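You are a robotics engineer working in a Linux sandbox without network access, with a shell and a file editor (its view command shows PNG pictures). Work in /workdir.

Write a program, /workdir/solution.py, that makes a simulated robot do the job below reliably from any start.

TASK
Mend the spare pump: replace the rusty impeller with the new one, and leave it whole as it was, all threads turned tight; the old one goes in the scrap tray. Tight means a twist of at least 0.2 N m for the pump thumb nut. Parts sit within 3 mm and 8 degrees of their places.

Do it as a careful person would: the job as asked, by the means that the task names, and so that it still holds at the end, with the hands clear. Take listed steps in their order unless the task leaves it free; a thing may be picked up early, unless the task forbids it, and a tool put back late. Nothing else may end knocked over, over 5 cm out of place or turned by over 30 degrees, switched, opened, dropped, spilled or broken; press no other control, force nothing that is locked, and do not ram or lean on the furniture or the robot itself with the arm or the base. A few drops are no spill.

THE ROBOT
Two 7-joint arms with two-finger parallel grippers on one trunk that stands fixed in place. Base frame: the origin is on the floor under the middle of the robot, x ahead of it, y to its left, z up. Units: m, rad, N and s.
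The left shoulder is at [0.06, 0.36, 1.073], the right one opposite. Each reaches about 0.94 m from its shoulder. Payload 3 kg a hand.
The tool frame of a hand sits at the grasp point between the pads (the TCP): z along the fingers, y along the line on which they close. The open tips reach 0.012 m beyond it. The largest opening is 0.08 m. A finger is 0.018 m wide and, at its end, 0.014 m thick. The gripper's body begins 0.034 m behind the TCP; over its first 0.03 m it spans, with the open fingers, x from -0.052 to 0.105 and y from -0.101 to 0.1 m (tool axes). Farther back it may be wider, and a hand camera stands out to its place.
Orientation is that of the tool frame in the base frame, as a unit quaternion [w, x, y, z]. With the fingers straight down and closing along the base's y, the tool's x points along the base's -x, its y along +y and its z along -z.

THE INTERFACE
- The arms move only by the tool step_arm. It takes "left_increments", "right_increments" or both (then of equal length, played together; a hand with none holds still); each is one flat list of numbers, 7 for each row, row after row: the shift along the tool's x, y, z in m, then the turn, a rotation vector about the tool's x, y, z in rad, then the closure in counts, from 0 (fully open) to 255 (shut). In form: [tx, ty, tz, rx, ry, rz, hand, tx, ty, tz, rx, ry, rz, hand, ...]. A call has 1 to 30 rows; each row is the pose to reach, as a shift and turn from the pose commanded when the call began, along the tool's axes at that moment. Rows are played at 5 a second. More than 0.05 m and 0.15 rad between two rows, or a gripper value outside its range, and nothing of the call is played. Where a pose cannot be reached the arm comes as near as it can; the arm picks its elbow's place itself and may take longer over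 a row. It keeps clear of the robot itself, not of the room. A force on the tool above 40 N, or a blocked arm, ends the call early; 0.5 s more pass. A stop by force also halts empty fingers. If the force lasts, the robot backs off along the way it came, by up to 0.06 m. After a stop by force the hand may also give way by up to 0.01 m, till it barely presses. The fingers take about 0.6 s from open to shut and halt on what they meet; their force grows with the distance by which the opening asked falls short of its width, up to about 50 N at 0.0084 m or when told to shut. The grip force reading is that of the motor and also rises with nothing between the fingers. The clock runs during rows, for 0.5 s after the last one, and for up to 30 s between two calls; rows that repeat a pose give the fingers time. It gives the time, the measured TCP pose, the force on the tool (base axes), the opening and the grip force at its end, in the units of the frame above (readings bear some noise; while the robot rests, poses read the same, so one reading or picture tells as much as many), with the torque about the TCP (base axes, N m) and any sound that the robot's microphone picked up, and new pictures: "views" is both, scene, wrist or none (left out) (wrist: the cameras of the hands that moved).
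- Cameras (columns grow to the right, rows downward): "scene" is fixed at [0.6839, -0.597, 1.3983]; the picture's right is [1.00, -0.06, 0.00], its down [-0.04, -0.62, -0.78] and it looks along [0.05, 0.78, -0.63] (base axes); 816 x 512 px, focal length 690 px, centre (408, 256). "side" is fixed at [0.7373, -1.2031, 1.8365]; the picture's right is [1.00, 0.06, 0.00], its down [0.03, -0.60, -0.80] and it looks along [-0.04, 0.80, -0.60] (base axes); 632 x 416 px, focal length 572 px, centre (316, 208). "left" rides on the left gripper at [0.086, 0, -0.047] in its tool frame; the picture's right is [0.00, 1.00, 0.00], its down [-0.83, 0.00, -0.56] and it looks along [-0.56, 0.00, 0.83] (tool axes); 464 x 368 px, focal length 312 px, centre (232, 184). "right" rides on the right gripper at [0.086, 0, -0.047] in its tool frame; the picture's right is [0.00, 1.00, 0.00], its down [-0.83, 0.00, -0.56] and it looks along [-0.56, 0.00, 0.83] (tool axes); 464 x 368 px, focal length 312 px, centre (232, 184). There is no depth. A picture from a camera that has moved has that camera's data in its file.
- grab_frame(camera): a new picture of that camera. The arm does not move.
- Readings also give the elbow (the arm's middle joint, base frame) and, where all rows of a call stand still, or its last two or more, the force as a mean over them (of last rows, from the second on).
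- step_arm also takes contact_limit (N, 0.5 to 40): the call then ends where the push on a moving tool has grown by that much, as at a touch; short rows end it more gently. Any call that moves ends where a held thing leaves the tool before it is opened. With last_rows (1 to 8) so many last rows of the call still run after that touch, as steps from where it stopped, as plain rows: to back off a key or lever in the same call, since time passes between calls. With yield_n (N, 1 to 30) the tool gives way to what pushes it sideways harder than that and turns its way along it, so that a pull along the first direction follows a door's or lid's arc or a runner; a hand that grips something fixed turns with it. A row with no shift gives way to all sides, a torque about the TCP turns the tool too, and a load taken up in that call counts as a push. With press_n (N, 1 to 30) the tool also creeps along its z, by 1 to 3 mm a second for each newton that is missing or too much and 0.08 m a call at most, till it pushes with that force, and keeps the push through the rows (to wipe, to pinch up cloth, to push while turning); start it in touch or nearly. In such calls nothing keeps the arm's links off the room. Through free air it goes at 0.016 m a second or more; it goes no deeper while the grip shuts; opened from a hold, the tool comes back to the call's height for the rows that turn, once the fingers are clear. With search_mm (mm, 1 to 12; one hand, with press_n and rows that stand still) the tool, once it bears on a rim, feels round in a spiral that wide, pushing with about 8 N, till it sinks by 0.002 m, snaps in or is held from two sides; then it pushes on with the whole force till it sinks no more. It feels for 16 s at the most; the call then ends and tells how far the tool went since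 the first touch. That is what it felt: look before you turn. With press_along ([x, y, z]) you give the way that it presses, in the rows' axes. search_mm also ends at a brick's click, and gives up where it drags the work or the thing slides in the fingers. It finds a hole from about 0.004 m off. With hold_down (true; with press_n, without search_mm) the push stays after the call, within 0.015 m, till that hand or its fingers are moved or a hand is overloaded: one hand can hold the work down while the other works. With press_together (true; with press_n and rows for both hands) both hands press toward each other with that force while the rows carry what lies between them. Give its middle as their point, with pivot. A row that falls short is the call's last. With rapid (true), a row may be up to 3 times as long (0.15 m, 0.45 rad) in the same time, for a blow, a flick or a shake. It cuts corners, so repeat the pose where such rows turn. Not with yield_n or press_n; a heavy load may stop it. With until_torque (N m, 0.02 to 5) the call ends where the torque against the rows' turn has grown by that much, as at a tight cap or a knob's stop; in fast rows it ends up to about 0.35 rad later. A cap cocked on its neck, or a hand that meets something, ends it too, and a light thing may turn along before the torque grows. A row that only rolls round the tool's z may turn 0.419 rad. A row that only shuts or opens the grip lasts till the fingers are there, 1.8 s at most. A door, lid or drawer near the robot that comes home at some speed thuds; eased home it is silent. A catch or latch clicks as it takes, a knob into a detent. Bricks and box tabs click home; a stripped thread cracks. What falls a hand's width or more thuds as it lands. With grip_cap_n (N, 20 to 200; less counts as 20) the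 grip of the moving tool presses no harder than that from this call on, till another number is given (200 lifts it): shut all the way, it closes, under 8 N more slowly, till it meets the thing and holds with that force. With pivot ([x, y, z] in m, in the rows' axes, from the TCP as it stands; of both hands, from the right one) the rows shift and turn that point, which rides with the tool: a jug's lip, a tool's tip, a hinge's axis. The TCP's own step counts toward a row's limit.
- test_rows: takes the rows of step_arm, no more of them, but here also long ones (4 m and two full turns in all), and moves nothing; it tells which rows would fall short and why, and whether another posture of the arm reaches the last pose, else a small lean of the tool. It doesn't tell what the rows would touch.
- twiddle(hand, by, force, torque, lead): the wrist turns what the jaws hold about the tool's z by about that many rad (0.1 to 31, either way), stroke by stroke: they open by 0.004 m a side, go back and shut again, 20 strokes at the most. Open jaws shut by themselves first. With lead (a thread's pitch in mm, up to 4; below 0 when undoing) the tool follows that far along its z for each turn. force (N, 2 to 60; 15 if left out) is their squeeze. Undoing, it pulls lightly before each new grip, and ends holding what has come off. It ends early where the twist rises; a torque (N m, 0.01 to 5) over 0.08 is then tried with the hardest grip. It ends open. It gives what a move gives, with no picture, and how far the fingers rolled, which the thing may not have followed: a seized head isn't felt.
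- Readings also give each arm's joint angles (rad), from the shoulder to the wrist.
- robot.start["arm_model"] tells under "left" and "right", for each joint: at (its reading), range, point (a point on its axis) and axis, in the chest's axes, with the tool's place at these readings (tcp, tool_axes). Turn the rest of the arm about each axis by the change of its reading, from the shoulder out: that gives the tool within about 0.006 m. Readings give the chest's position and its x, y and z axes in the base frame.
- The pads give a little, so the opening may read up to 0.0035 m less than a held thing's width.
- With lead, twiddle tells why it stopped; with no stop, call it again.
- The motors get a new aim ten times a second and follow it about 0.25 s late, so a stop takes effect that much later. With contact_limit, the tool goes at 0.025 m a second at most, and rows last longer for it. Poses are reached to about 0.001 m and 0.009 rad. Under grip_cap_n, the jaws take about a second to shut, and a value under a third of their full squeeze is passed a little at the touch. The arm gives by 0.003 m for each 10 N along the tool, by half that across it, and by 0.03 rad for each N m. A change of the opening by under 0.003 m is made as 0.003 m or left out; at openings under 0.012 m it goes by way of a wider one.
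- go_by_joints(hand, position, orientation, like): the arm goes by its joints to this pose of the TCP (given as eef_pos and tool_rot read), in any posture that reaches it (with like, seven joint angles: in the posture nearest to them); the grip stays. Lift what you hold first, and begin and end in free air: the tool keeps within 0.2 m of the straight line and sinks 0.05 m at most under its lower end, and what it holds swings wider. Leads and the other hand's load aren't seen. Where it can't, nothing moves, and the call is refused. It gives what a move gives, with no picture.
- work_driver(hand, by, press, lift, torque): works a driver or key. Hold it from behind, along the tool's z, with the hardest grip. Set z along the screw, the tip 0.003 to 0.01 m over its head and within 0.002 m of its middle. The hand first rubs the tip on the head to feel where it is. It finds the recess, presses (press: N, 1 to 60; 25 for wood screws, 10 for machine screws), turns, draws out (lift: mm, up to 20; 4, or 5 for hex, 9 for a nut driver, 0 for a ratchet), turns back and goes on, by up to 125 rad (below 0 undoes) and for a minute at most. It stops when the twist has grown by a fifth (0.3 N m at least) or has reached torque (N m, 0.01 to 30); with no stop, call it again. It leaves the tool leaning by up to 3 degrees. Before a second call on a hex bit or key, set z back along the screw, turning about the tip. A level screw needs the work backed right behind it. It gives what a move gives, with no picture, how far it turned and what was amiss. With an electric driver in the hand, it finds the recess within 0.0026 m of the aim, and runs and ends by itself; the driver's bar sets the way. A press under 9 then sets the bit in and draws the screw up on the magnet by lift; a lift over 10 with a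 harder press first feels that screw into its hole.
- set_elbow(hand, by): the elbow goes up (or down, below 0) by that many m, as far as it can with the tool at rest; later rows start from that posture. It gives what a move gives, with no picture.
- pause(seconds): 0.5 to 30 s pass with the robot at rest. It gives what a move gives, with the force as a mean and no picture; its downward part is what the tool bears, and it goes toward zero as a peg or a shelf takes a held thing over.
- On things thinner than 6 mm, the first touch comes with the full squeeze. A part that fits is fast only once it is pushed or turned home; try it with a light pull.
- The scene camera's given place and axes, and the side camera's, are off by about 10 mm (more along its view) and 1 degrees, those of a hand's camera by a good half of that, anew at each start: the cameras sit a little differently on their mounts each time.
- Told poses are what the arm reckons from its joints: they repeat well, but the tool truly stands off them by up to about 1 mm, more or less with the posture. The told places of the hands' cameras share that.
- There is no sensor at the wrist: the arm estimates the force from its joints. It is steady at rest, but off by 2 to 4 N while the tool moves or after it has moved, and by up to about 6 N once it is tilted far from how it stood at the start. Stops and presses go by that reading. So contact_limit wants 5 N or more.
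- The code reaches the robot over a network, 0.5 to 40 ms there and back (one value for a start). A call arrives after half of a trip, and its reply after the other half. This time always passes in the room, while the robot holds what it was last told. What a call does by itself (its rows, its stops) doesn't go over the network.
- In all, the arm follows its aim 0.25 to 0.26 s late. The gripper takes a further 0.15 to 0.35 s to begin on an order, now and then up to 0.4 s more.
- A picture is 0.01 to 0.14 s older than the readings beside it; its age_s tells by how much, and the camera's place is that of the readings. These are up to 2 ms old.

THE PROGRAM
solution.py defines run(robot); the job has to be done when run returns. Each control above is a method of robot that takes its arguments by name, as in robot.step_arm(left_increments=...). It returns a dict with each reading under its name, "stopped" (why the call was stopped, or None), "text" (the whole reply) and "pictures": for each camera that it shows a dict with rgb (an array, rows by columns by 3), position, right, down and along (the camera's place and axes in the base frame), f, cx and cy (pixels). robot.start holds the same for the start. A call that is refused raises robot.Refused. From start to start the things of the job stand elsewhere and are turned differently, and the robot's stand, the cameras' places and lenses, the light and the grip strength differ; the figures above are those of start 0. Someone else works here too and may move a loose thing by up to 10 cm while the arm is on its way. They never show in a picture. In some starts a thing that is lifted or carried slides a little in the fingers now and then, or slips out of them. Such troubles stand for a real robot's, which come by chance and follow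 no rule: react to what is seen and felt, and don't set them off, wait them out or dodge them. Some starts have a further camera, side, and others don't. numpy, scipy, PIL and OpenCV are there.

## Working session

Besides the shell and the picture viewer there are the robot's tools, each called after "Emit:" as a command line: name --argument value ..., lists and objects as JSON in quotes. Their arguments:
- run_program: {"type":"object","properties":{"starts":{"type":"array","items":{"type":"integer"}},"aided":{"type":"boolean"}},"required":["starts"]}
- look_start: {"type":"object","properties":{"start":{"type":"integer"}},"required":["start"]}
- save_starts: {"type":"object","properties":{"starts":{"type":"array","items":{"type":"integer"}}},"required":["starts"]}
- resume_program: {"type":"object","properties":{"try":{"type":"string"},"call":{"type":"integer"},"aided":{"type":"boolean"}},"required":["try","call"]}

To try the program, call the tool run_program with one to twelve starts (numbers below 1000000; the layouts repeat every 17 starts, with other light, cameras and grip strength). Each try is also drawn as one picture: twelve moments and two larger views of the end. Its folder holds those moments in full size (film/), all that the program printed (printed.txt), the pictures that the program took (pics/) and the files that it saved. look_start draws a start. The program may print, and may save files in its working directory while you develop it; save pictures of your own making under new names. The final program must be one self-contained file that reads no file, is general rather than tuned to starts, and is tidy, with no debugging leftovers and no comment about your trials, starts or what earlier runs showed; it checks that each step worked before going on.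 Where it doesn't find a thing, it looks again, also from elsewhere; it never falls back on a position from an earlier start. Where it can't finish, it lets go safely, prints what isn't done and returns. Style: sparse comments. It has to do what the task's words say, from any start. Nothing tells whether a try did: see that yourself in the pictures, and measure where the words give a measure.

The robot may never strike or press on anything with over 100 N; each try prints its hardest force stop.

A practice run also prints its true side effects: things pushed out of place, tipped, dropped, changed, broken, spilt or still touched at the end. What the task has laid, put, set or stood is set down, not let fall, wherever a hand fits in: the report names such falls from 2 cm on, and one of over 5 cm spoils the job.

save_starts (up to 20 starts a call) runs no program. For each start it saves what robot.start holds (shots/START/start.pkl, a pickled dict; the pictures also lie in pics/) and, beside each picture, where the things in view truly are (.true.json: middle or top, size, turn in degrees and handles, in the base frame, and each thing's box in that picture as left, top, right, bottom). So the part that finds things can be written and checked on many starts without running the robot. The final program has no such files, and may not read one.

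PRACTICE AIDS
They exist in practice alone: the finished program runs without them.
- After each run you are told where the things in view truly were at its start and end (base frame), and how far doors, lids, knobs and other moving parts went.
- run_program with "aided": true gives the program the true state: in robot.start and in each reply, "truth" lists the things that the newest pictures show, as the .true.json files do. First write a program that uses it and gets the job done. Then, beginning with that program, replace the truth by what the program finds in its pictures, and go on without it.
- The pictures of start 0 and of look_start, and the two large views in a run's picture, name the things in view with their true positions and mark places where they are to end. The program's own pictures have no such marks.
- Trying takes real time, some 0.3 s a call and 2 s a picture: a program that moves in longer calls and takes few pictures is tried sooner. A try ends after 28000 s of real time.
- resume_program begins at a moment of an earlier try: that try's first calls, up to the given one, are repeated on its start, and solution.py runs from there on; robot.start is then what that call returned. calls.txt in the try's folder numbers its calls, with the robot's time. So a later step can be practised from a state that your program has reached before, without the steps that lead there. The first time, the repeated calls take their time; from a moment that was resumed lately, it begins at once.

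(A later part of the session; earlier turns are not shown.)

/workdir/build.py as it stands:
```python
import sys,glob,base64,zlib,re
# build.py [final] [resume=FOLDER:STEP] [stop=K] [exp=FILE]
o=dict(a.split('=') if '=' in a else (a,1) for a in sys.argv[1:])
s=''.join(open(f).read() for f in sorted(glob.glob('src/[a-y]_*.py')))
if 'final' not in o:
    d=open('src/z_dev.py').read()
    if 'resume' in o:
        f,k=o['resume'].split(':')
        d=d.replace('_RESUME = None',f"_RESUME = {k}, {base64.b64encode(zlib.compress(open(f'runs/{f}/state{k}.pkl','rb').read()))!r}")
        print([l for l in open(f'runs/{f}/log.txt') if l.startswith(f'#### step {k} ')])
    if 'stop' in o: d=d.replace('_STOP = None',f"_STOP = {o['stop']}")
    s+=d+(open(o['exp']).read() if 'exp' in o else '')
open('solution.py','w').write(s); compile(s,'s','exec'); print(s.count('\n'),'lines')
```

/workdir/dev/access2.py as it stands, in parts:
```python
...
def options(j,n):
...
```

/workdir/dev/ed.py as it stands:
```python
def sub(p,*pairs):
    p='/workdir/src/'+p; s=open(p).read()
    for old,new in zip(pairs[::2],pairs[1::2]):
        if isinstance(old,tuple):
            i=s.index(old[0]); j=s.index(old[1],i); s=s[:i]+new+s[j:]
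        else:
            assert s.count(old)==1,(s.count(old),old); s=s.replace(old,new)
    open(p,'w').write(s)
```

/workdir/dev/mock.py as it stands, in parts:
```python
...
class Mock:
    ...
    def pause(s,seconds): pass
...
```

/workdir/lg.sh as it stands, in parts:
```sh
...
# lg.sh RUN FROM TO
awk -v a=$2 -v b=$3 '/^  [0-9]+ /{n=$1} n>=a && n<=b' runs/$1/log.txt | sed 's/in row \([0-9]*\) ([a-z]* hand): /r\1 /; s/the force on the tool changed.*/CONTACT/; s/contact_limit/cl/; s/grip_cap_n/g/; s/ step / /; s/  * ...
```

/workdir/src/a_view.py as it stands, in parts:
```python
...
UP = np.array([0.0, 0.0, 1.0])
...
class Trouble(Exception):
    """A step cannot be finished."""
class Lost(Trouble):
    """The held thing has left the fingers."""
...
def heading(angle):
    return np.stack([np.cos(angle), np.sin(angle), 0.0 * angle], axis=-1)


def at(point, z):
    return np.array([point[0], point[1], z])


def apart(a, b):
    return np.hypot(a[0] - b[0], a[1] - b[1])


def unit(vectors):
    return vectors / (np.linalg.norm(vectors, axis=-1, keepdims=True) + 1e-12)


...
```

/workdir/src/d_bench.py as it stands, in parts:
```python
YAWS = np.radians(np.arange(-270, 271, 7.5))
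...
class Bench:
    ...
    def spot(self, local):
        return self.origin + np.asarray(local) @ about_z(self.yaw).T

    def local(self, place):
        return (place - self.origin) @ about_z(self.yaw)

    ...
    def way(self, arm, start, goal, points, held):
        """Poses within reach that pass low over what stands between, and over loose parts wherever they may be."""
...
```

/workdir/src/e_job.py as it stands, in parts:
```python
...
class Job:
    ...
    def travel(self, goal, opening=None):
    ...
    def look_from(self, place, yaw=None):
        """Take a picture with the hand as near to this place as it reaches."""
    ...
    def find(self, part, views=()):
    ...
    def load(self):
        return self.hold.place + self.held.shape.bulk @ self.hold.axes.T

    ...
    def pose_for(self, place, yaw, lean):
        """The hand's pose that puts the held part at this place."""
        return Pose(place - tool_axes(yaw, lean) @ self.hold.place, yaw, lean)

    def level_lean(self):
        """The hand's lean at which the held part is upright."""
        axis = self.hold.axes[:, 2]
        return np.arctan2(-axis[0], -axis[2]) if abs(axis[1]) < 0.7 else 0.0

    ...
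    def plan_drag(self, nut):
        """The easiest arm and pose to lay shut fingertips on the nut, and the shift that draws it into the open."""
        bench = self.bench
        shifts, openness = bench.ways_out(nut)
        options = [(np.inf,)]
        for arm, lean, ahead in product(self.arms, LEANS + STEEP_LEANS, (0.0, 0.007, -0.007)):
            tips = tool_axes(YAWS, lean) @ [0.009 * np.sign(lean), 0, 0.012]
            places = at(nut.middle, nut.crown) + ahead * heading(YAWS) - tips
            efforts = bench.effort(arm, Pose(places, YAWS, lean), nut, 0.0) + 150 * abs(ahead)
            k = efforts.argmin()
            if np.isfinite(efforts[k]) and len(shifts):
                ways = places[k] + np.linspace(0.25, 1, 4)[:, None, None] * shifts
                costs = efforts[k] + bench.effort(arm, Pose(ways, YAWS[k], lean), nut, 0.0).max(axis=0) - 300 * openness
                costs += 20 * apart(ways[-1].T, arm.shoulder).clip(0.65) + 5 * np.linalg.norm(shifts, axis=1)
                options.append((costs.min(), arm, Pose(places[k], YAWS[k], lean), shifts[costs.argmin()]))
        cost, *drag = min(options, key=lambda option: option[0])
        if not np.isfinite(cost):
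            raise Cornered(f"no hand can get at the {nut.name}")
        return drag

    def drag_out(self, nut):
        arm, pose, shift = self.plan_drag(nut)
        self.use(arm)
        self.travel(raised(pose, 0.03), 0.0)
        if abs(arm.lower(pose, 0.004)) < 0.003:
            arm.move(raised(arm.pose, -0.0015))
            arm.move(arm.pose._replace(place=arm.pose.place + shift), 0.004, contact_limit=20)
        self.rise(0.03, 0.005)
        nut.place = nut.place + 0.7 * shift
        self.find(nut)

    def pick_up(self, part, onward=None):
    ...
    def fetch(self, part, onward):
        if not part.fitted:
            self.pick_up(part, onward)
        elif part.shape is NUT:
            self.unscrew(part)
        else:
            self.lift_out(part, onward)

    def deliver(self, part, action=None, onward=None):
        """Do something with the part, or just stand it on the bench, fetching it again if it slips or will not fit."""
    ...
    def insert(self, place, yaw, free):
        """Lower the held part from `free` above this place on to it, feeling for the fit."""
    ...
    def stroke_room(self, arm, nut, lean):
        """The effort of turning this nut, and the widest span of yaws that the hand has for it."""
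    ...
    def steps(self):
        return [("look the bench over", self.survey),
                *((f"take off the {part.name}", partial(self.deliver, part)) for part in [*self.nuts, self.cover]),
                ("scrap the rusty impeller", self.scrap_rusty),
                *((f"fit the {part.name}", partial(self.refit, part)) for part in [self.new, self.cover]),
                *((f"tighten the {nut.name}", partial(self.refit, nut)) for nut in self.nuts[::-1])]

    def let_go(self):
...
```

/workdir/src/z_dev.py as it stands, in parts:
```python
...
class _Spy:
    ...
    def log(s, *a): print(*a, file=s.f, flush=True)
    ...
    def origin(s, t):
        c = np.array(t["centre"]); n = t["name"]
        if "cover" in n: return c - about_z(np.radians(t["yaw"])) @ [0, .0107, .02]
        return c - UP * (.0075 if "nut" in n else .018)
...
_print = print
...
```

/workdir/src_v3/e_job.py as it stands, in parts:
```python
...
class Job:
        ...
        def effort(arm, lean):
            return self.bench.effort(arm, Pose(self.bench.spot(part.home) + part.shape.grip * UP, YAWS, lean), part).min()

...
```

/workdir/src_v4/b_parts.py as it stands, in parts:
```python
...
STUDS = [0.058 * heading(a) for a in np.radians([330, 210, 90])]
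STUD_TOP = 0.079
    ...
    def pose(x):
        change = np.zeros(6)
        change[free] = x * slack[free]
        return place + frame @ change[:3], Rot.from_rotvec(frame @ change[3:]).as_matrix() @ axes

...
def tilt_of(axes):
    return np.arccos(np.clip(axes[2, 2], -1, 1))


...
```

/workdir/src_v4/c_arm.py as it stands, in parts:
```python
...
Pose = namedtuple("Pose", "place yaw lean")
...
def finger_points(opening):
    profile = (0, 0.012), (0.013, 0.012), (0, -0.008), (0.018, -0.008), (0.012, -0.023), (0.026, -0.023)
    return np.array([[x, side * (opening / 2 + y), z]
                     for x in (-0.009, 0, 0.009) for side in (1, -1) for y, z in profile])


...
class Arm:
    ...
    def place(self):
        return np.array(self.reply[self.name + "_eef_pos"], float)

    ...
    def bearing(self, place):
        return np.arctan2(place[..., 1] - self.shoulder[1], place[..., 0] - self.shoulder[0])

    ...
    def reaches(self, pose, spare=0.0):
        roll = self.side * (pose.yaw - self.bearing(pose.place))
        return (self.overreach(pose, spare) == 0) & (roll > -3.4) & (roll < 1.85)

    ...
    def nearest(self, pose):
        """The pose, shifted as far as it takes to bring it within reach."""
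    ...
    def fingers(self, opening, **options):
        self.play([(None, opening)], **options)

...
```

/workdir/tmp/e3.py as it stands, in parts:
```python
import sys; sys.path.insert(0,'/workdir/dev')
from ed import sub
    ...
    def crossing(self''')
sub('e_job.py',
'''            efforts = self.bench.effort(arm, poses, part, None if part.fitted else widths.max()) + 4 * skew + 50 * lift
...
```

View /workdir/tmp/v.png

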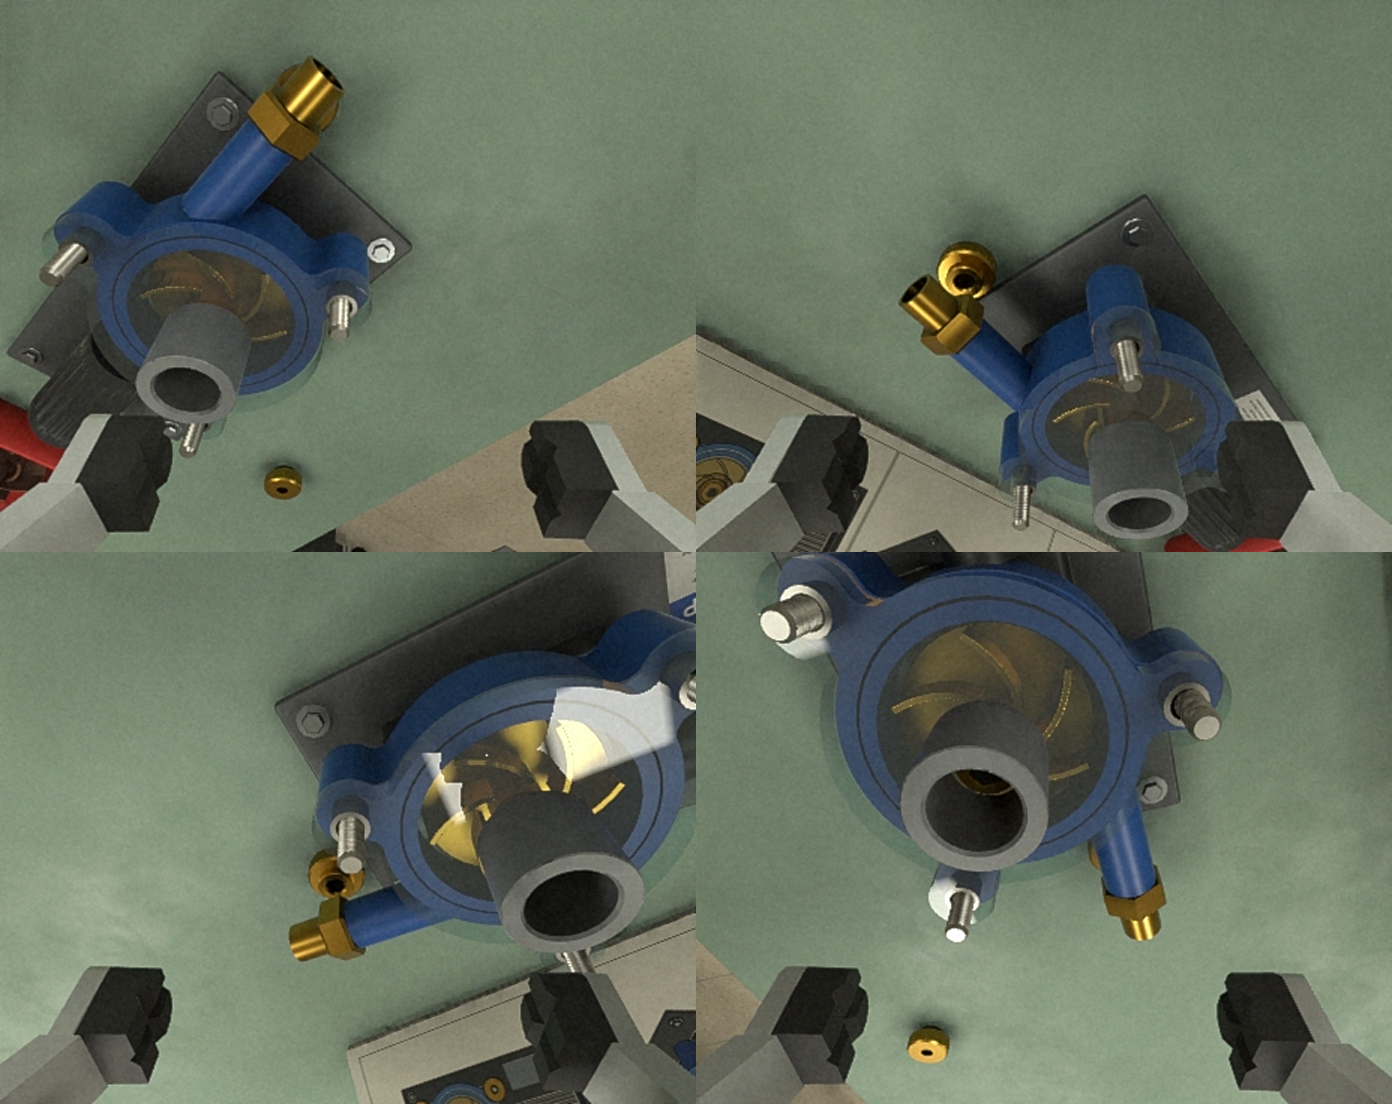

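```bash
cd /workdir && cat > exp/corner.py <<'E'

_drag = Job.drag_out
def _mm(job, p): return ",".join(str(round(1000 * v)) for v in job.bench.local(np.array(p))[:2])
def _dr(self, nut):
    _drag(self, nut); print(f"D({_mm(self, nut.middle)} t{np.degrees(tilt_of(nut.axes)):.0f})", end=" ")
Job.drag_out = _dr
def _EXPERIMENT(job, k):
    if k not in (1, 2, 3): return
    spy, bench, part = job.robot, job.bench, job.nuts[k - 1]
    rng = np.random.default_rng(int(bench.origin[0] * 1e7) + k)
    while spy.last["time_s"] < 560:
        try:
            job.pick_up(part); arm = job.arm
            loc = [rng.uniform(.075, .1), rng.uniform(-.012, 0), 0.03] if rng.random() < 0.6 else [rng.uniform(-.1, .1), rng.uniform(.07, .1), 0.03]
            P = bench.spot(loc)
            goal = min((bench.way(arm, q, q, np.vstack([finger_points(.03), job.load()]), part)[-1] for q in (Pose(P.copy(), arm.bearing(P) + t, arm.pose.lean) for t in (-1.2, -.6, 0, .6, 1.2))), key=lambda q: q.place[2])
            if not arm.reaches(goal): goal = Pose(bench.spot([.088, -.006, .075]), arm.bearing(P), arm.pose.lean)
            job.travel(goal); job.held = None
            arm.fingers(0.04); spy.pause(seconds=1.0)
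        except Lost: pass
        except Misfit:
            job.deliver(part); continue
        job.look_from(at(part.place, bench.top + 0.3))
        T = [t for t in spy.truth if "nut" in t["name"] and "centre" in t and all(np.linalg.norm(np.array(t["centre"]) - q.middle) > 0.007 for q in job.nuts if q is not part)]
        t = min(T, key=lambda t: apart(t["centre"], part.place), default=None); t0 = spy.last["time_s"]
        print(f"\n{spy.n}", t and f'{_mm(job, t["centre"])} t{t["tilt"]}', end=" "); spy.log("#### drop")
        if t and t["centre"][2] < 0.7: return
        try:
            job.find(part); job.deliver(part); print("ok", round(spy.last["time_s"] - t0), end=" ")
        except Trouble as e:
            print("FAIL", spy.n, end=" ")
            if k < 3: return
            break
    job.let_go()
    raise SystemExit
_p2 = print
def print(*a, **k):
    if a and a[0] == "!" and "stood in the open" in a[-1]: return _p2("R", end=" ")
    _p2(*a, **k)
E
python3 build.py exp=exp/corner.py
```

```text
1710 lines
```

Emit:
run_program --starts '[9,2,11,5]' --aided true

```text
start 9: the program ran to its end; ended at 470 s after 356 calls; force stops 3, the hardest at 40 N; side effects: none; picture: runs/029_start9/film.png
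truly, at the start (base frame, m): new impeller middle [0.767, -0.24, 0.758], turned -114.0 degrees; clear pump cover middle [0.775, -0.06, 0.812], turned -45.0 degrees; pump thumb nut middle [0.808, -0.026, 0.809], turned -45.0 degrees; pump thumb nut middle [0.711, -0.052, 0.809], turned -45.0 degrees; pump thumb nut middle [0.782, -0.123, 0.809], turned -45.0 degrees; rusty impeller middle [0.767, -0.067, 0.791], turned -45.0 degrees; scrap top [0.601, 0.134, 0.744], turned -45.0 degrees; scrap tray middle [0.601, 0.134, 0.755], turned -45.0 degrees; leaflet middle [0.879, 0.143, 0.873], turned -35.0 degrees
truly, at the end (base frame, m): new impeller middle [0.767, -0.24, 0.758], turned -114.0 degrees; clear pump cover middle [0.775, -0.06, 0.812], turned -45.0 degrees; pump thumb nut middle [0.808, -0.026, 0.809], turned -45.0 degrees; pump thumb nut middle [0.711, -0.052, 0.809], turned -45.0 degrees; pump thumb nut middle [0.782, -0.123, 0.809], turned -38.0 degrees; rusty impeller middle [0.767, -0.067, 0.791], turned -45.0 degrees; scrap top [0.601, 0.134, 0.744], turned -45.0 degrees
0 
56 50,-29 t0 ! 73 put_aside Lost('the first thumb nut slipped from the fingers')
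! 88 put_aside Trouble('the right arm did not get through')
FAIL 88 ! 91 put_aside Lost('the first thumb nut slipped from the fingers')
! 108 put_aside Lost('the first thumb nut slipped from the fingers')
! 125 put_aside Lost('the first thumb nut slipped from the fingers')
! 141 pick_up Lost('the first thumb nut slipped from the fingers')
! 158 put_aside Lost('the first thumb nut slipped from the fingers')
! 175 put_aside Lost('the first thumb nut slipped from the fingers')
! 192 put_aside Lost('the first thumb nut slipped from the fingers')
! 209 put_aside Lost('the first thumb nut slipped from the fingers')
! 226 put_aside Lost('the first thumb nut slipped from the fingers')
! 243 put_aside Lost('the first thumb nut slipped from the fingers')
! 260 put_aside Lost('the first thumb nut slipped from the fingers')
! 277 put_aside Lost('the first thumb nut slipped from the fingers')
! 294 put_aside Lost('the first thumb nut slipped from the fingers')
! 311 put_aside Lost('the first thumb nut slipped from the fingers')
! 328 put_aside Lost('the first thumb nut slipped from the fingers')
! 345 put_aside Lost('the first thumb nut slipped from the fingers')
Stopped: the first thumb nut could not be put in its place. Not done: 1; 2; 3; 4; 5; 6; 7; 8; 9; 10

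start 2: the program ran to its end; ended at 313 s after 226 calls; force stops 7, the hardest at 40 N; side effects: none; picture: runs/029_start2/film.png
truly, at the start (base frame, m): new impeller middle [0.596, -0.216, 0.758], turned -163.0 degrees; clear pump cover middle [0.669, -0.095, 0.812], turned -45.0 degrees; pump thumb nut middle [0.702, -0.062, 0.809], turned -45.0 degrees; pump thumb nut middle [0.605, -0.088, 0.809], turned -45.0 degrees; pump thumb nut middle [0.676, -0.159, 0.809], turned -45.0 degrees; rusty impeller middle [0.661, -0.103, 0.791], turned -45.0 degrees; scrap top [0.495, 0.099, 0.744], turned -45.0 degrees; scrap tray middle [0.495, 0.099, 0.755], turned -45.0 degrees; leaflet middle [0.796, 0.118, 0.873], turned -44.0 degrees
truly, at the end (base frame, m): new impeller middle [0.596, -0.216, 0.758], turned -163.0 degrees; clear pump cover middle [0.669, -0.095, 0.812], turned -45.0 degrees; pump thumb nut middle [0.702, -0.062, 0.809], turned -45.0 degrees; pump thumb nut middle [0.605, -0.088, 0.809], turned -45.0 degrees; pump thumb nut middle [0.676, -0.159, 0.809], turned -37.0 degrees; rusty impeller middle [0.661, -0.103, 0.791], turned -45.0 degrees; scrap top [0.495, 0.099, 0.744], turned -45.0 degrees
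0 ! 53 pick_up Lost('the first thumb nut slipped from the fingers')

55 51,-30 t0 ! 71 pick_up Lost('the first thumb nut slipped from the fingers')
! 88 put_aside Lost('the first thumb nut slipped from the fingers')
! 105 put_aside Lost('the first thumb nut slipped from the fingers')
! 122 put_aside Lost('the first thumb nut slipped from the fingers')
! 138 pick_up Lost('the first thumb nut slipped from the fingers')
! 154 pick_up Lost('the first thumb nut slipped from the fingers')
! 171 put_aside Lost('the first thumb nut slipped from the fingers')
! 187 pick_up Lost('the first thumb nut slipped from the fingers')
! 204 put_aside Lost('the first thumb nut slipped from the fingers')
! 219 put_aside Trouble('the right arm did not get through')
FAIL 219 ! 220 put_aside Trouble('the right arm did not get through')
Stopped: the right arm did not get through. Not done: 1; 2; 3; 4; 5; 6; 7; 8; 9; 10
! 223 put_aside Lost('the first thumb nut slipped from the fingers')

start 11: the program ran to its end; ended at 834 s after 620 calls; force stops 0; side effects: none; picture: runs/029_start11/film.png
truly, at the start (base frame, m): new impeller middle [0.754, -0.126, 0.758], turned -125.0 degrees; clear pump cover middle [0.634, 0.011, 0.812], turned -45.0 degrees; pump thumb nut middle [0.667, 0.044, 0.809], turned -45.0 degrees; pump thumb nut middle [0.57, 0.018, 0.809], turned -45.0 degrees; pump thumb nut middle [0.641, -0.053, 0.809], turned -45.0 degrees; rusty impeller middle [0.626, 0.003, 0.791], turned -45.0 degrees; scrap top [0.46, 0.205, 0.744], turned -45.0 degrees; scrap tray middle [0.46, 0.205, 0.755], turned -45.0 degrees
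truly, at the end (base frame, m): new impeller middle [0.754, -0.126, 0.758], turned -125.0 degrees; clear pump cover middle [0.634, 0.011, 0.812], turned -45.0 degrees; pump thumb nut middle [0.667, 0.044, 0.809], turned -45.0 degrees; pump thumb nut middle [0.57, 0.018, 0.809], turned -45.0 degrees; pump thumb nut middle [0.641, -0.053, 0.809], turned -37.0 degrees; rusty impeller middle [0.626, 0.003, 0.791], turned -45.0 degrees; scrap top [0.46, 0.205, 0.744], turned -45.0 degrees
0 
57 51,-29 t0 ! 74 put_aside Lost('the first thumb nut slipped from the fingers')
! 91 put_aside Lost('the first thumb nut slipped from the fingers')
! 108 put_aside Lost('the first thumb nut slipped from the fingers')
! 125 put_aside Lost('the first thumb nut slipped from the fingers')
! 142 put_aside Lost('the first thumb nut slipped from the fingers')
! 159 put_aside Lost('the first thumb nut slipped from the fingers')
! 176 put_aside Lost('the first thumb nut slipped from the fingers')
! 193 put_aside Lost('the first thumb nut slipped from the fingers')
! 210 put_aside Lost('the first thumb nut slipped from the fingers')
! 227 put_aside Lost('the first thumb nut slipped from the fingers')
! 244 put_aside Lost('the first thumb nut slipped from the fingers')
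! 261 put_aside Lost('the first thumb nut slipped from the fingers')
! 278 put_aside Lost('the first thumb nut slipped from the fingers')
! 295 put_aside Lost('the first thumb nut slipped from the fingers')
! 312 put_aside Lost('the first thumb nut slipped from the fingers')
! 329 put_aside Lost('the first thumb nut slipped from the fingers')
FAIL 337 ! 346 put_aside Lost('the first thumb nut slipped from the fingers')
! 363 put_aside Lost('the first thumb nut slipped from the fingers')
! 380 put_aside Lost('the first thumb nut slipped from the fingers')
! 397 put_aside Lost('the first thumb nut slipped from the fingers')
! 414 put_aside Lost('the first thumb nut slipped from the fingers')
! 431 put_aside Lost('the first thumb nut slipped from the fingers')
! 448 put_aside Lost('the first thumb nut slipped from the fingers')
! 465 put_aside Lost('the first thumb nut slipped from the fingers')
! 482 put_aside Lost('the first thumb nut slipped from the fingers')
! 499 put_aside Lost('the first thumb nut slipped from the fingers')
! 516 put_aside Lost('the first thumb nut slipped from the fingers')
! 533 put_aside Lost('the first thumb nut slipped from the fingers')
! 550 put_aside Lost('the first thumb nut slipped from the fingers')
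! 567 put_aside Lost('the first thumb nut slipped from the fingers')
! 584 put_aside Lost('the first thumb nut slipped from the fingers')
! 609 put_aside Lost('the first thumb nut slipped from the fingers')
Stopped: the first thumb nut could not be put in its place. Not done: 1; 2; 3; 4; 5; 6; 7; 8; 9; 10

start 5: the program ran to its end; ended at 199 s after 151 calls; force stops 5, the hardest at 40 N; side effects: none; picture: runs/029_start5/film.png
truly, at the start (base frame, m): new impeller middle [0.674, -0.25, 0.758], turned 63.0 degrees; clear pump cover middle [0.656, -0.09, 0.812], turned -90.0 degrees; pump thumb nut middle [0.703, -0.09, 0.809], turned -90.0 degrees; pump thumb nut middle [0.616, -0.04, 0.809], turned -90.0 degrees; pump thumb nut middle [0.616, -0.14, 0.809], turned -90.0 degrees; rusty impeller middle [0.645, -0.09, 0.791], turned -90.0 degrees; scrap top [0.67, 0.17, 0.744], turned -90.0 degrees; scrap tray middle [0.67, 0.17, 0.755], turned -90.0 degrees; leaflet middle [0.846, -0.018, 0.873], turned -88.0 degrees; steel top platen middle [0.56, -0.56, 0.77], turned -90.0 degrees; blue end cap middle [0.69, -0.545, 0.752], turned -90.0 degrees; clear pressure barrel middle [0.7, -0.65, 0.806], turned -90.0 degrees
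truly, at the end (base frame, m): new impeller middle [0.674, -0.25, 0.758], turned 63.0 degrees; clear pump cover middle [0.656, -0.09, 0.812], turned -90.0 degrees; pump thumb nut middle [0.703, -0.09, 0.809], turned -90.0 degrees; pump thumb nut middle [0.616, -0.04, 0.809], turned -90.0 degrees; pump thumb nut middle [0.616, -0.14, 0.809], turned -82.0 degrees; rusty impeller middle [0.645, -0.09, 0.791], turned -90.0 degrees; scrap top [0.67, 0.17, 0.744], turned -90.0 degrees; steel top platen middle [0.56, -0.56, 0.77], turned -90.0 degrees; orange core sleeve middle [0.55, -0.66, 0.792], turned -90.0 degrees
0 ! 53 pick_up Lost('the first thumb nut slipped from the fingers')

55 50,-29 t0 ! 71 pick_up Lost('the first thumb nut slipped from the fingers')
! 94 put_aside Trouble('the right arm did not get through')
FAIL 94 ! 97 put_aside Lost('the first thumb nut slipped from the fingers')
! 113 pick_up Lost('the first thumb nut slipped from the fingers')
! 130 put_aside Lost('the first thumb nut slipped from the fingers')
! 145 put_aside Trouble('the right arm did not get through')
Stopped: the right arm did not get through. Not done: 1; 2; 3; 4; 5; 6; 7; 8; 9; 10
! 148 put_aside Lost('the first thumb nut slipped from the fingers')
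```

```bash
cd /workdir && sed -i 's/job.pick_up(part); arm/job.fetch(part, None); arm/' exp/corner.py && python3 build.py exp=exp/corner.py
```

```text
1710 lines
```

Emit:
run_program --starts '[9,11]' --aided true

```text
start 9: the program ran to its end; ended at 610 s after 393 calls; force stops 0; side effects: none; picture: runs/030_start9/film.png
truly, at the start (base frame, m): new impeller middle [0.767, -0.24, 0.758], turned -114.0 degrees; clear pump cover middle [0.775, -0.06, 0.812], turned -45.0 degrees; pump thumb nut middle [0.808, -0.026, 0.809], turned -45.0 degrees; pump thumb nut middle [0.711, -0.052, 0.809], turned -45.0 degrees; pump thumb nut middle [0.782, -0.123, 0.809], turned -45.0 degrees; rusty impeller middle [0.767, -0.067, 0.791], turned -45.0 degrees; scrap top [0.601, 0.134, 0.744], turned -45.0 degrees; scrap tray middle [0.601, 0.134, 0.755], turned -45.0 degrees; leaflet middle [0.879, 0.143, 0.873], turned -35.0 degrees
truly, at the end (base frame, m): new impeller middle [0.767, -0.24, 0.758], turned -114.0 degrees; clear pump cover middle [0.775, -0.06, 0.812], turned -45.0 degrees; pump thumb nut middle [0.808, -0.026, 0.809], turned -45.0 degrees; pump thumb nut middle [0.711, -0.052, 0.809], turned -45.0 degrees; pump thumb nut middle [0.825, -0.18, 0.748], turned -87.0 degrees; rusty impeller middle [0.767, -0.067, 0.791], turned -45.0 degrees; scrap top [0.601, 0.134, 0.744], turned -45.0 degrees
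0 
72 88,-7 t0 D(83,-11 t0) D(107,-52 t0) ok 75 
134 89,-6 t0 D(101,-54 t0) ok 50 
182 84,-10 t0 D(109,-52 t0) ok 50 
230 87,-6 t0 D(84,-7 t0) D(109,-49 t0) ok 75 
292 87,-6 t0 D(84,-11 t0) D(108,-53 t0) ok 76 
354 79,-9 t3 D(88,-32 t0) ok 52

start 11: the program ran to its end; ended at 163 s after 84 calls; force stops 0; side effects: none; picture: runs/030_start11/film.png
truly, at the start (base frame, m): new impeller middle [0.754, -0.126, 0.758], turned -125.0 degrees; clear pump cover middle [0.634, 0.011, 0.812], turned -45.0 degrees; pump thumb nut middle [0.667, 0.044, 0.809], turned -45.0 degrees; pump thumb nut middle [0.57, 0.018, 0.809], turned -45.0 degrees; pump thumb nut middle [0.641, -0.053, 0.809], turned -45.0 degrees; rusty impeller middle [0.626, 0.003, 0.791], turned -45.0 degrees; scrap top [0.46, 0.205, 0.744], turned -45.0 degrees; scrap tray middle [0.46, 0.205, 0.755], turned -45.0 degrees
truly, at the end (base frame, m): new impeller middle [0.754, -0.126, 0.758], turned -125.0 degrees; clear pump cover middle [0.634, 0.011, 0.812], turned -45.0 degrees; pump thumb nut middle [0.667, 0.044, 0.809], turned -45.0 degrees; pump thumb nut middle [0.57, 0.018, 0.809], turned -45.0 degrees; pump thumb nut middle [0.647, 0.062, 0.759], turned 95.0 degrees; rusty impeller middle [0.626, 0.003, 0.791], turned -45.0 degrees; scrap top [0.46, 0.205, 0.744], turned -45.0 degrees
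0 
73 -27,57 t90 ! 81 drag_out Cornered('no hand can get at the first thumb nut')
FAIL 81 ! 81 drag_out Cornered('no hand can get at the first thumb nut')
Stopped: no hand can get at the first thumb nut. Not done: 1; 2; 3; 4; 5; 6; 7; 8; 9; 10
```

```bash
cd /workdir && awk '/> drag_out/{c=6} c-->0' runs/030_start9/log.txt | sed 's/in row \([0-9]*\) ([a-z]* hand): /r\1 /; s/the force on the tool changed.*/CONTACT/; s/contact_limit/cl/; s/  */ /g' | grep -v "set_\|drag_out" | cut -c1-130 | head -40
```

```text
 81 t151.0 r step n10 [ 0.8243 -0.1391 0.8005] e [-0.1 -0.7 0.1] y90 l0.46 F [-1.0, -0.7, -0.8] w 0.0 cpu3.1 
 83 t155.4 r step n12 cl=6 [ 0.8252 -0.1384 0.7699] e [ 0.8 -0. 3.5] y90 l0.46 F [-2.5, -1.3, 3.8] w 0.0 r12 CONTACT
 84 t156.1 r step n1 [ 0.8254 -0.1386 0.77 ] e [ 1. -0.2 1.6] y90 l0.46 F [-1.3, 0.2, 2.0] w 0.0 
 85 t159.2 r step n13 cl=20 [ 0.7999 -0.182 0.7689] e [ 0.5 -0.3 0.5] y90 l0.46 F [-0.2, 0.6, -0.6] w 0.0 
 95 t174.8 r step n14 [ 0.8181 -0.1307 0.8005] e [ 0.2 -0.1 -0.3] y98 l0.46 F [-0.6, 0.2, -0.1] w 0.0 cpu3.2 
 97 t178.9 r step n12 cl=6 [ 0.8181 -0.1302 0.7705] e [0.2 0.4 3.7] y98 l0.46 F [-1.4, -0.6, -0.7] w 0.0 r12 CONTACT
 98 t179.6 r step n1 [ 0.8181 -0.1302 0.7704] e [0.2 0.4 1.4] y98 l0.46 F [-3.0, -0.5, 3.5] w 0.0 
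 99 t182.7 r step n13 cl=20 [ 0.805 -0.1783 0.7702] e [0. 0.6 1.2] y98 l0.46 F [-0.2, 1.5, 3.5] w 0.0 
 143 t243.1 r step n10 [ 0.8259 -0.1341 0.8006] e [0.1 0. 0.1] y90 l0.61 F [-0.9, 0.8, -0.7] w 0.0 cpu3.0 
 145 t247.4 r step n12 cl=6 [ 0.8264 -0.1339 0.7702] e [0.6 0.2 3.7] y90 l0.61 F [-0.7, 0.2, 0.0] w 0.0 r12 CONTACT
 146 t248.1 r step n1 [ 0.8263 -0.134 0.7702] e [0.5 0.1 1.5] y90 l0.61 F [-2.2, -0.1, 3.3] w 0.0 
 147 t251.2 r step n13 cl=20 [ 0.8015 -0.1771 0.7702] e [0.7 0.3 1.5] y90 l0.61 F [0.3, 2.9, 2.6] w 0.0 
 191 t310.6 r step n9 [ 0.8201 -0.1314 0.7997] e [ 0. -0.1 -0.6] y98 l0.46 F [-0.7, 0.2, -1.1] w 0.0 cpu3.1 
 193 t314.5 r step n12 cl=6 [ 0.8203 -0.1312 0.77 ] e [0.2 0.1 3.7] y98 l0.46 F [-1.2, 0.2, 0.5] w 0.0 r12 CONTACT
 194 t315.2 r step n1 [ 0.8204 -0.1312 0.77 ] e [0.3 0.1 1.5] y98 l0.46 F [-1.8, 0.3, 2.6] w 0.0 
 195 t318.3 r step n13 cl=20 [ 0.8071 -0.1794 0.77 ] e [-0. 0.2 1.5] y98 l0.46 F [-2.0, 3.6, 2.4] w 0.0 
 239 t379.5 r step n10 [ 0.8255 -0.1372 0.8005] e [ 0.1 -0. 0.1] y90 l0.46 F [-1.3, 2.0, -0.4] w 0.0 cpu4.1 
 241 t383.5 r step n12 cl=6 [ 0.8258 -0.1375 0.7701] e [ 0.4 -0.3 3.7] y90 l0.46 F [-0.4, -0.1, 0.8] w 0.0 r12 CONTACT
 242 t384.2 r step n1 [ 0.8256 -0.1377 0.7701] e [ 0.1 -0.5 1.5] y90 l0.46 F [-2.3, -0.9, 4.3] w 0.0 
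 243 t387.3 r step n13 cl=20 [ 0.7995 -0.1802 0.7683] e [-1. 0.3 -0.3] y90 l0.46 F [-0.6, 0.9, -1.2] w 0.0 
 253 t403.5 r step n14 [ 0.8224 -0.1314 0.8007] e [ 0.2 -0.5 0.3] y90 l0.61 F [-2.2, -0.1, -1.0] w 0.0 cpu3.8 
 255 t407.5 r step n12 cl=6 [ 0.8221 -0.1304 0.77 ] e [-0.1 0.5 3.6] y90 l0.61 F [-1.4, 0.2, 0.1] w 0.0 r12 CONTACT
 256 t408.2 r step n1 [ 0.8221 -0.1304 0.77 ] e [-0.1 0.5 1.5] y90 l0.61 F [-3.0, 0.1, 4.0] w 0.0 
 257 t411.3 r step n13 cl=20 [ 0.8094 -0.1791 0.77 ] e [0.2 0.1 1.5] y90 l0.61 F [-0.4, 2.6, 2.5] w 0.0 
 301 t471.2 r step n10 [ 0.8252 -0.1372 0.8007] e [-0.4 0.5 0.3] y90 l0.46 F [-0.3, 1.5, -0.5] w 0.0 cpu3.4 
 303 t475.3 r step n12 cl=6 [ 0.8264 -0.138 0.7699] e [ 0.8 -0.3 3.5] y90 l0.46 F [-0.2, 0.5, -0.1] w 0.0 r12 CONTACT
 304 t476.2 r step n1 [ 0.8266 -0.1382 0.7699] e [ 1. -0.5 1.5] y90 l0.46 F [-2.1, 0.0, 5.5] w 0.0 
 305 t479.3 r step n13 cl=20 [ 0.8003 -0.1813 0.7683] e [-0.3 -0.3 -0.1] y90 l0.46 F [-0.9, 0.5, -0.9] w 0.0 
 315 t495.5 r step n14 [ 0.8187 -0.1314 0.8008] e [0.1 0. 0.4] y98 l0.46 F [-1.2, 1.1, -0.4] w 0.0 cpu3.8 
 317 t499.5 r step n12 cl=6 [ 0.8186 -0.1317 0.7699] e [ 0. -0.3 3.5] y98 l0.46 F [-0.8, -0.6, 0.1] w 0.0 r12 CONTACT
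 318 t500.2 r step n1 [ 0.8187 -0.1317 0.7698] e [ 0.1 -0.3 1.4] y98 l0.46 F [-2.4, -0.5, 3.8] w 0.0 
 319 t503.3 r step n13 cl=20 [ 0.8062 -0.1784 0.7701] e [0.6 1.3 1.7] y98 l0.46 F [-0.7, 3.8, 2.6] w 0.0 
 363 t564.3 r step n10 [ 0.8165 -0.1286 0.8008] e [-0.2 -0.2 -0.1] y98 l0.61 F [-1.3, 1.2, -2.3] w 0.0 cpu3.3 
 365 t568.5 r step n12 cl=6 [ 0.8168 -0.1279 0.7711] e [0.1 0.5 4.2] y98 l0.61 F [-1.1, 1.7, -0.9] w 0.0 r12 CONTACT
 366 t569.2 r step n1 [ 0.817 -0.1279 0.771 ] e [0.3 0.5 1.4] y98 l0.61 F [-2.6, 1.7, 2.3] w 0.0 
 367 t572.3 r step n13 cl=20 [ 0.8033 -0.1761 0.7692] e [-0.5 0.6 -0.4] y98 l0.61 F [-1.0, 1.8, -0.6] w 0.0 
```

```bash
cd /workdir && python3 - <<'E'
import sys; sys.path.insert(0,'/workdir/dev')
from ed import sub
sub('e_job.py',
('                costs = efforts[k] + bench.effort(arm, Pose(ways','                options.append((costs.min()'),
'''                leading = (ahead * unit(shifts) @ heading(YAWS[k])).clip(0)
                costs = efforts[k] + bench.effort(arm, Pose(ways, YAWS[k], lean), nut, 0.0).max(axis=0) + 1000 * leading
                costs += 20 * apart(ways[-1].T, arm.shoulder).clip(0.65) + 5 * apart(shifts.T, UP) - 300 * openness
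'''.replace("5 * apart(shifts.T, UP)","5 * lengths"),
'''        options = [(np.inf,)]
''','''        lengths, options = np.linalg.norm(shifts, axis=1), [(np.inf,)]
''')
E
cat > exp/routes.py <<'E'

_drag = Job.drag_out
_N = []
def _mm(job, p): return ",".join(str(round(1000 * v)) for v in job.bench.local(np.array(p)))
def _dr(self, nut):
    _drag(self, nut); _N.append(f"D({_mm(self, nut.middle)} t{np.degrees(tilt_of(nut.axes)):.0f})")
Job.drag_out = _dr
def _EXPERIMENT(job, k):
    if k != 4: return
    spy, bench = job.robot, job.bench
    rng = np.random.default_rng(int(bench.origin[0] * 1e7) + k)
    spots = [n.place for n in job.nuts]; out = open("drops.txt", "w"); count = 0
    for part in job.nuts[::-1]:
        while spy.last["time_s"] < 1300:
            s = rng.choice([0, 1, 2, 2]); back = rng.random() < 0.5; del _N[:]
            try:
                job.fetch(part, partial(job.seat_effort, job.nuts[s])); arm = job.arm
                lean = job.level_lean(); _, low, high = job.stroke_room(arm, job.nuts[s], lean)
                a = job.pose_for(bench.spot(at(STUDS[s], STUD_TOP + 0.011)), min(max(arm.pose.yaw, low + 0.7), high) if back else high, lean)
                b = job.pose_for(spots[s] + 0.02 * UP, arm.pose.yaw if back else high, lean)
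                if back: a, b = b, a
                pts = np.vstack([finger_points(arm.width), job.load()])
                a, b = (bench.way(arm, q, q, pts, part)[-1] for q in (arm.nearest(a), arm.nearest(b)))
                job.travel(a)
                def play(steps, **o):
                    del arm.play
                    j = rng.integers(0, len(steps))
                    arm.play(steps[:j] + [(p, job.hold.width + 0.008) for p, _ in steps[j:j + 3]])
                    part.place = arm.place + arm.axes @ job.hold.place; job.held = None
                    arm.fingers(job.hold.width + 0.012); spy.pause(seconds=1.0)
                    raise Lost("dropped")
                arm.play = play
                job.travel(b)
            except Lost: pass
            except Misfit:
                job.deliver(part); continue
            P = part.place; job.look_from(at(part.place, bench.top + 0.3))
            T = [t for t in spy.truth if "nut" in t["name"] and "centre" in t and all(np.linalg.norm(np.array(t["centre"]) - q.middle) > 0.007 for q in job.nuts if q is not part)]
            t = min(T, key=lambda t: apart(t["centre"], part.place), default=None); t0 = spy.last["time_s"]
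            text = f"{spy.n} s{s} {'in' if back else 'out'} {_mm(job, P)} -> " + (f'{_mm(job, t["centre"])} t{t["tilt"]}' if t else "? ?"); spy.log("#### drop"); count += 1
            try:
                if t and t["centre"][2] < 0.7: raise Trouble("floor")
                job.find(part); job.deliver(part); _print(text, "ok", *_N, round(spy.last["time_s"] - t0), file=out, flush=True)
            except Trouble as e:
                _print(text, "FAIL", *_N, spy.n, e, file=out, flush=True)
                if job.held: raise
                break
    _print(count, "drops")
    job.let_go()
    raise SystemExit
def print(*a, **k):
    if a and a[0] == "!" and "stood in the open" in a[-1]: return _N.append("R")
    if a[0].startswith("Stopped"): _print(*a)
    _N.append(" ".join(map(str, a))[:60])
E
python3 build.py exp=exp/routes.py
```

```text
1726 lines
```

Emit:
run_program --starts '[1,5,6,9,11,12,14,16]' --aided true

```text
start 1: the program ran to its end; ended at 1340 s after 792 calls; force stops 0; side effects: none; picture: runs/031_start1/film.png
truly, at the start (base frame, m): new impeller middle [0.56, -0.119, 0.758], turned -129.0 degrees; clear pump cover middle [0.74, -0.095, 0.812], turned -45.0 degrees; pump thumb nut middle [0.773, -0.062, 0.809], turned -45.0 degrees; pump thumb nut middle [0.676, -0.088, 0.809], turned -45.0 degrees; pump thumb nut middle [0.747, -0.159, 0.809], turned -45.0 degrees; rusty impeller middle [0.732, -0.103, 0.791], turned -45.0 degrees; scrap top [0.566, 0.099, 0.744], turned -45.0 degrees; scrap tray middle [0.566, 0.099, 0.755], turned -45.0 degrees; leaflet middle [0.855, 0.139, 0.873], turned -46.0 degrees
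truly, at the end (base frame, m): new impeller middle [0.56, -0.119, 0.758], turned -129.0 degrees; clear pump cover middle [0.74, -0.095, 0.812], turned -45.0 degrees; pump thumb nut middle [0.747, -0.286, 0.748], turned 37.0 degrees; pump thumb nut middle [0.494, -0.061, 0.748], turned 114.0 degrees; pump thumb nut middle [0.853, -0.275, 0.747], turned 47.0 degrees; rusty impeller middle [0.732, -0.103, 0.791], turned -45.0 degrees; scrap top [0.566, 0.099, 0.744], turned -45.0 degrees
17 drops

start 5: the program ran to its end; ended at 1402 s after 867 calls; force stops 0; side effects: none; picture: runs/031_start5/film.png
truly, at the start (base frame, m): new impeller middle [0.674, -0.25, 0.758], turned 63.0 degrees; clear pump cover middle [0.656, -0.09, 0.812], turned -90.0 degrees; pump thumb nut middle [0.703, -0.09, 0.809], turned -90.0 degrees; pump thumb nut middle [0.616, -0.04, 0.809], turned -90.0 degrees; pump thumb nut middle [0.616, -0.14, 0.809], turned -90.0 degrees; rusty impeller middle [0.645, -0.09, 0.791], turned -90.0 degrees; scrap top [0.67, 0.17, 0.744], turned -90.0 degrees; scrap tray middle [0.67, 0.17, 0.755], turned -90.0 degrees; leaflet middle [0.846, -0.018, 0.873], turned -88.0 degrees; steel top platen middle [0.56, -0.56, 0.77], turned -90.0 degrees; blue end cap middle [0.69, -0.545, 0.752], turned -90.0 degrees; clear pressure barrel middle [0.7, -0.65, 0.806], turned -90.0 degrees
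truly, at the end (base frame, m): new impeller middle [0.674, -0.25, 0.758], turned 63.0 degrees; clear pump cover middle [0.656, -0.09, 0.812], turned -90.0 degrees; pump thumb nut middle [0.595, -0.279, 0.748], turned 165.0 degrees; pump thumb nut middle [0.515, 0.049, 0.748], turned -106.0 degrees; pump thumb nut middle [0.723, -0.136, 0.748], turned 173.0 degrees; rusty impeller middle [0.645, -0.09, 0.791], turned -90.0 degrees; scrap top [0.67, 0.17, 0.744], turned -90.0 degrees; steel top platen middle [0.56, -0.56, 0.77], turned -90.0 degrees; orange core sleeve middle [0.55, -0.66, 0.792], turned -90.0 degrees
16 drops

start 6: the program ran to its end; ended at 950 s after 571 calls; force stops 0; side effects: sp nut on the floor; picture: runs/031_start6/film.png
truly, at the start (base frame, m): new impeller middle [0.49, -0.065, 0.758], turned -80.0 degrees; clear pump cover middle [0.669, -0.024, 0.812], turned -45.0 degrees; pump thumb nut middle [0.702, 0.009, 0.809], turned -45.0 degrees; pump thumb nut middle [0.605, -0.017, 0.809], turned -45.0 degrees; pump thumb nut middle [0.676, -0.088, 0.809], turned -45.0 degrees; rusty impeller middle [0.661, -0.032, 0.791], turned -45.0 degrees; scrap top [0.495, 0.17, 0.744], turned -45.0 degrees; scrap tray middle [0.495, 0.17, 0.755], turned -45.0 degrees; leaflet middle [0.802, 0.12, 0.873], turned -47.0 degrees
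truly, at the end (base frame, m): new impeller middle [0.49, -0.065, 0.758], turned -80.0 degrees; clear pump cover middle [0.669, -0.024, 0.812], turned -45.0 degrees; pump thumb nut middle [0.772, -0.033, 0.747], turned 156.0 degrees; pump thumb nut middle [0.755, 0.016, 0.751], turned -108.0 degrees; rusty impeller middle [0.661, -0.032, 0.791], turned -45.0 degrees; scrap top [0.495, 0.17, 0.744], turned -45.0 degrees
11 drops

start 9: the program ran to its end; ended at 1335 s after 861 calls; force stops 0; side effects: none; picture: runs/031_start9/film.png
truly, at the start (base frame, m): new impeller middle [0.767, -0.24, 0.758], turned -114.0 degrees; clear pump cover middle [0.775, -0.06, 0.812], turned -45.0 degrees; pump thumb nut middle [0.808, -0.026, 0.809], turned -45.0 degrees; pump thumb nut middle [0.711, -0.052, 0.809], turned -45.0 degrees; pump thumb nut middle [0.782, -0.123, 0.809], turned -45.0 degrees; rusty impeller middle [0.767, -0.067, 0.791], turned -45.0 degrees; scrap top [0.601, 0.134, 0.744], turned -45.0 degrees; scrap tray middle [0.601, 0.134, 0.755], turned -45.0 degrees; leaflet middle [0.879, 0.143, 0.873], turned -35.0 degrees
truly, at the end (base frame, m): new impeller middle [0.767, -0.24, 0.758], turned -114.0 degrees; clear pump cover middle [0.775, -0.059, 0.812], turned -45.0 degrees; pump thumb nut middle [1.035, -0.434, 0.753], turned -70.0 degrees; pump thumb nut middle [0.808, -0.185, 0.754], turned 75.0 degrees; pump thumb nut middle [0.831, -0.317, 0.748], turned 116.0 degrees; rusty impeller middle [0.767, -0.067, 0.791], turned -45.0 degrees; scrap top [0.601, 0.134, 0.744], turned -45.0 degrees
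11 drops

start 11: the program ran to its end; ended at 1316 s after 803 calls; force stops 0; side effects: sp nut on the floor; picture: runs/031_start11/film.png
truly, at the start (base frame, m): new impeller middle [0.754, -0.126, 0.758], turned -125.0 degrees; clear pump cover middle [0.634, 0.011, 0.812], turned -45.0 degrees; pump thumb nut middle [0.667, 0.044, 0.809], turned -45.0 degrees; pump thumb nut middle [0.57, 0.018, 0.809], turned -45.0 degrees; pump thumb nut middle [0.641, -0.053, 0.809], turned -45.0 degrees; rusty impeller middle [0.626, 0.003, 0.791], turned -45.0 degrees; scrap top [0.46, 0.205, 0.744], turned -45.0 degrees; scrap tray middle [0.46, 0.205, 0.755], turned -45.0 degrees
truly, at the end (base frame, m): new impeller middle [0.754, -0.126, 0.758], turned -125.0 degrees; clear pump cover middle [0.634, 0.011, 0.812], turned -45.0 degrees; pump thumb nut middle [1.275, -1.636, 0.014], turned 113.0 degrees; pump thumb nut middle [0.435, 0.011, 0.748], turned 57.0 degrees; pump thumb nut middle [0.64, -0.139, 0.748], turned 126.0 degrees; rusty impeller middle [0.626, 0.003, 0.791], turned -45.0 degrees; scrap top [0.461, 0.206, 0.744], turned -45.0 degrees
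16 drops

start 12: the program ran to its end; ended at 1121 s after 687 calls; force stops 0; side effects: none; picture: runs/031_start12/film.png
truly, at the start (base frame, m): new impeller middle [0.635, -0.277, 0.758], turned -123.0 degrees; clear pump cover middle [0.669, -0.095, 0.812], turned -45.0 degrees; pump thumb nut middle [0.702, -0.062, 0.809], turned -45.0 degrees; pump thumb nut middle [0.605, -0.088, 0.809], turned -45.0 degrees; pump thumb nut middle [0.676, -0.159, 0.809], turned -45.0 degrees; rusty impeller middle [0.661, -0.103, 0.791], turned -45.0 degrees; scrap top [0.495, 0.099, 0.744], turned -45.0 degrees; leaflet middle [0.847, 0.045, 0.873], turned -40.0 degrees; scrap tray middle [0.495, 0.099, 0.755], turned -45.0 degrees
truly, at the end (base frame, m): new impeller middle [0.635, -0.277, 0.758], turned -123.0 degrees; clear pump cover middle [0.669, -0.095, 0.812], turned -45.0 degrees; pump thumb nut middle [0.776, -0.032, 0.753], turned 138.0 degrees; pump thumb nut middle [0.177, 0.001, 0.053], turned 103.0 degrees; pump thumb nut middle [0.815, -0.06, 0.755], turned 157.0 degrees; rusty impeller middle [0.661, -0.103, 0.791], turned -45.0 degrees; scrap top [0.495, 0.099, 0.744], turned -45.0 degrees
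17 drops

start 14: the program ran to its end; ended at 1322 s after 867 calls; force stops 0; side effects: none; picture: runs/031_start14/film.png
truly, at the start (base frame, m): new impeller middle [0.732, -0.228, 0.758], turned 7.0 degrees; clear pump cover middle [0.775, -0.06, 0.812], turned -45.0 degrees; pump thumb nut middle [0.808, -0.026, 0.809], turned -45.0 degrees; pump thumb nut middle [0.711, -0.052, 0.809], turned -45.0 degrees; pump thumb nut middle [0.782, -0.123, 0.809], turned -45.0 degrees; rusty impeller middle [0.767, -0.067, 0.791], turned -45.0 degrees; scrap top [0.601, 0.134, 0.744], turned -45.0 degrees; leaflet middle [0.83, 0.154, 0.873], turned -43.0 degrees; scrap tray middle [0.601, 0.134, 0.755], turned -45.0 degrees
truly, at the end (base frame, m): new impeller middle [0.732, -0.228, 0.758], turned 7.0 degrees; clear pump cover middle [0.775, -0.06, 0.812], turned -45.0 degrees; pump thumb nut middle [0.805, -0.121, 0.753], turned 47.0 degrees; pump thumb nut middle [0.813, -0.1, 0.765], turned -136.0 degrees; pump thumb nut middle [0.823, -0.257, 0.748], turned -74.0 degrees; rusty impeller middle [0.767, -0.067, 0.791], turned -45.0 degrees; scrap top [0.601, 0.134, 0.744], turned -45.0 degrees
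17 drops

start 16: the program ran to its end; ended at 1338 s after 815 calls; force stops 0; side effects: none; picture: runs/031_start16/film.png
truly, at the start (base frame, m): new impeller middle [0.813, -0.293, 0.758], turned -20.0 degrees; clear pump cover middle [0.704, -0.06, 0.812], turned -45.0 degrees; pump thumb nut middle [0.738, -0.026, 0.809], turned -45.0 degrees; pump thumb nut middle [0.64, -0.052, 0.809], turned -45.0 degrees; pump thumb nut middle [0.711, -0.123, 0.809], turned -45.0 degrees; rusty impeller middle [0.696, -0.067, 0.791], turned -45.0 degrees; scrap top [0.53, 0.134, 0.744], turned -45.0 degrees; scrap tray middle [0.53, 0.134, 0.755], turned -45.0 degrees
truly, at the end (base frame, m): new impeller middle [0.813, -0.293, 0.758], turned -20.0 degrees; clear pump cover middle [0.704, -0.06, 0.812], turned -45.0 degrees; pump thumb nut middle [1.013, -0.342, 0.753], turned -30.0 degrees; pump thumb nut middle [0.529, -0.053, 0.748], turned -124.0 degrees; pump thumb nut middle [0.761, -0.202, 0.748], turned 40.0 degrees; rusty impeller middle [0.696, -0.067, 0.791], turned -45.0 degrees; scrap top [0.53, 0.134, 0.744], turned -45.0 degrees
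12 drops
```

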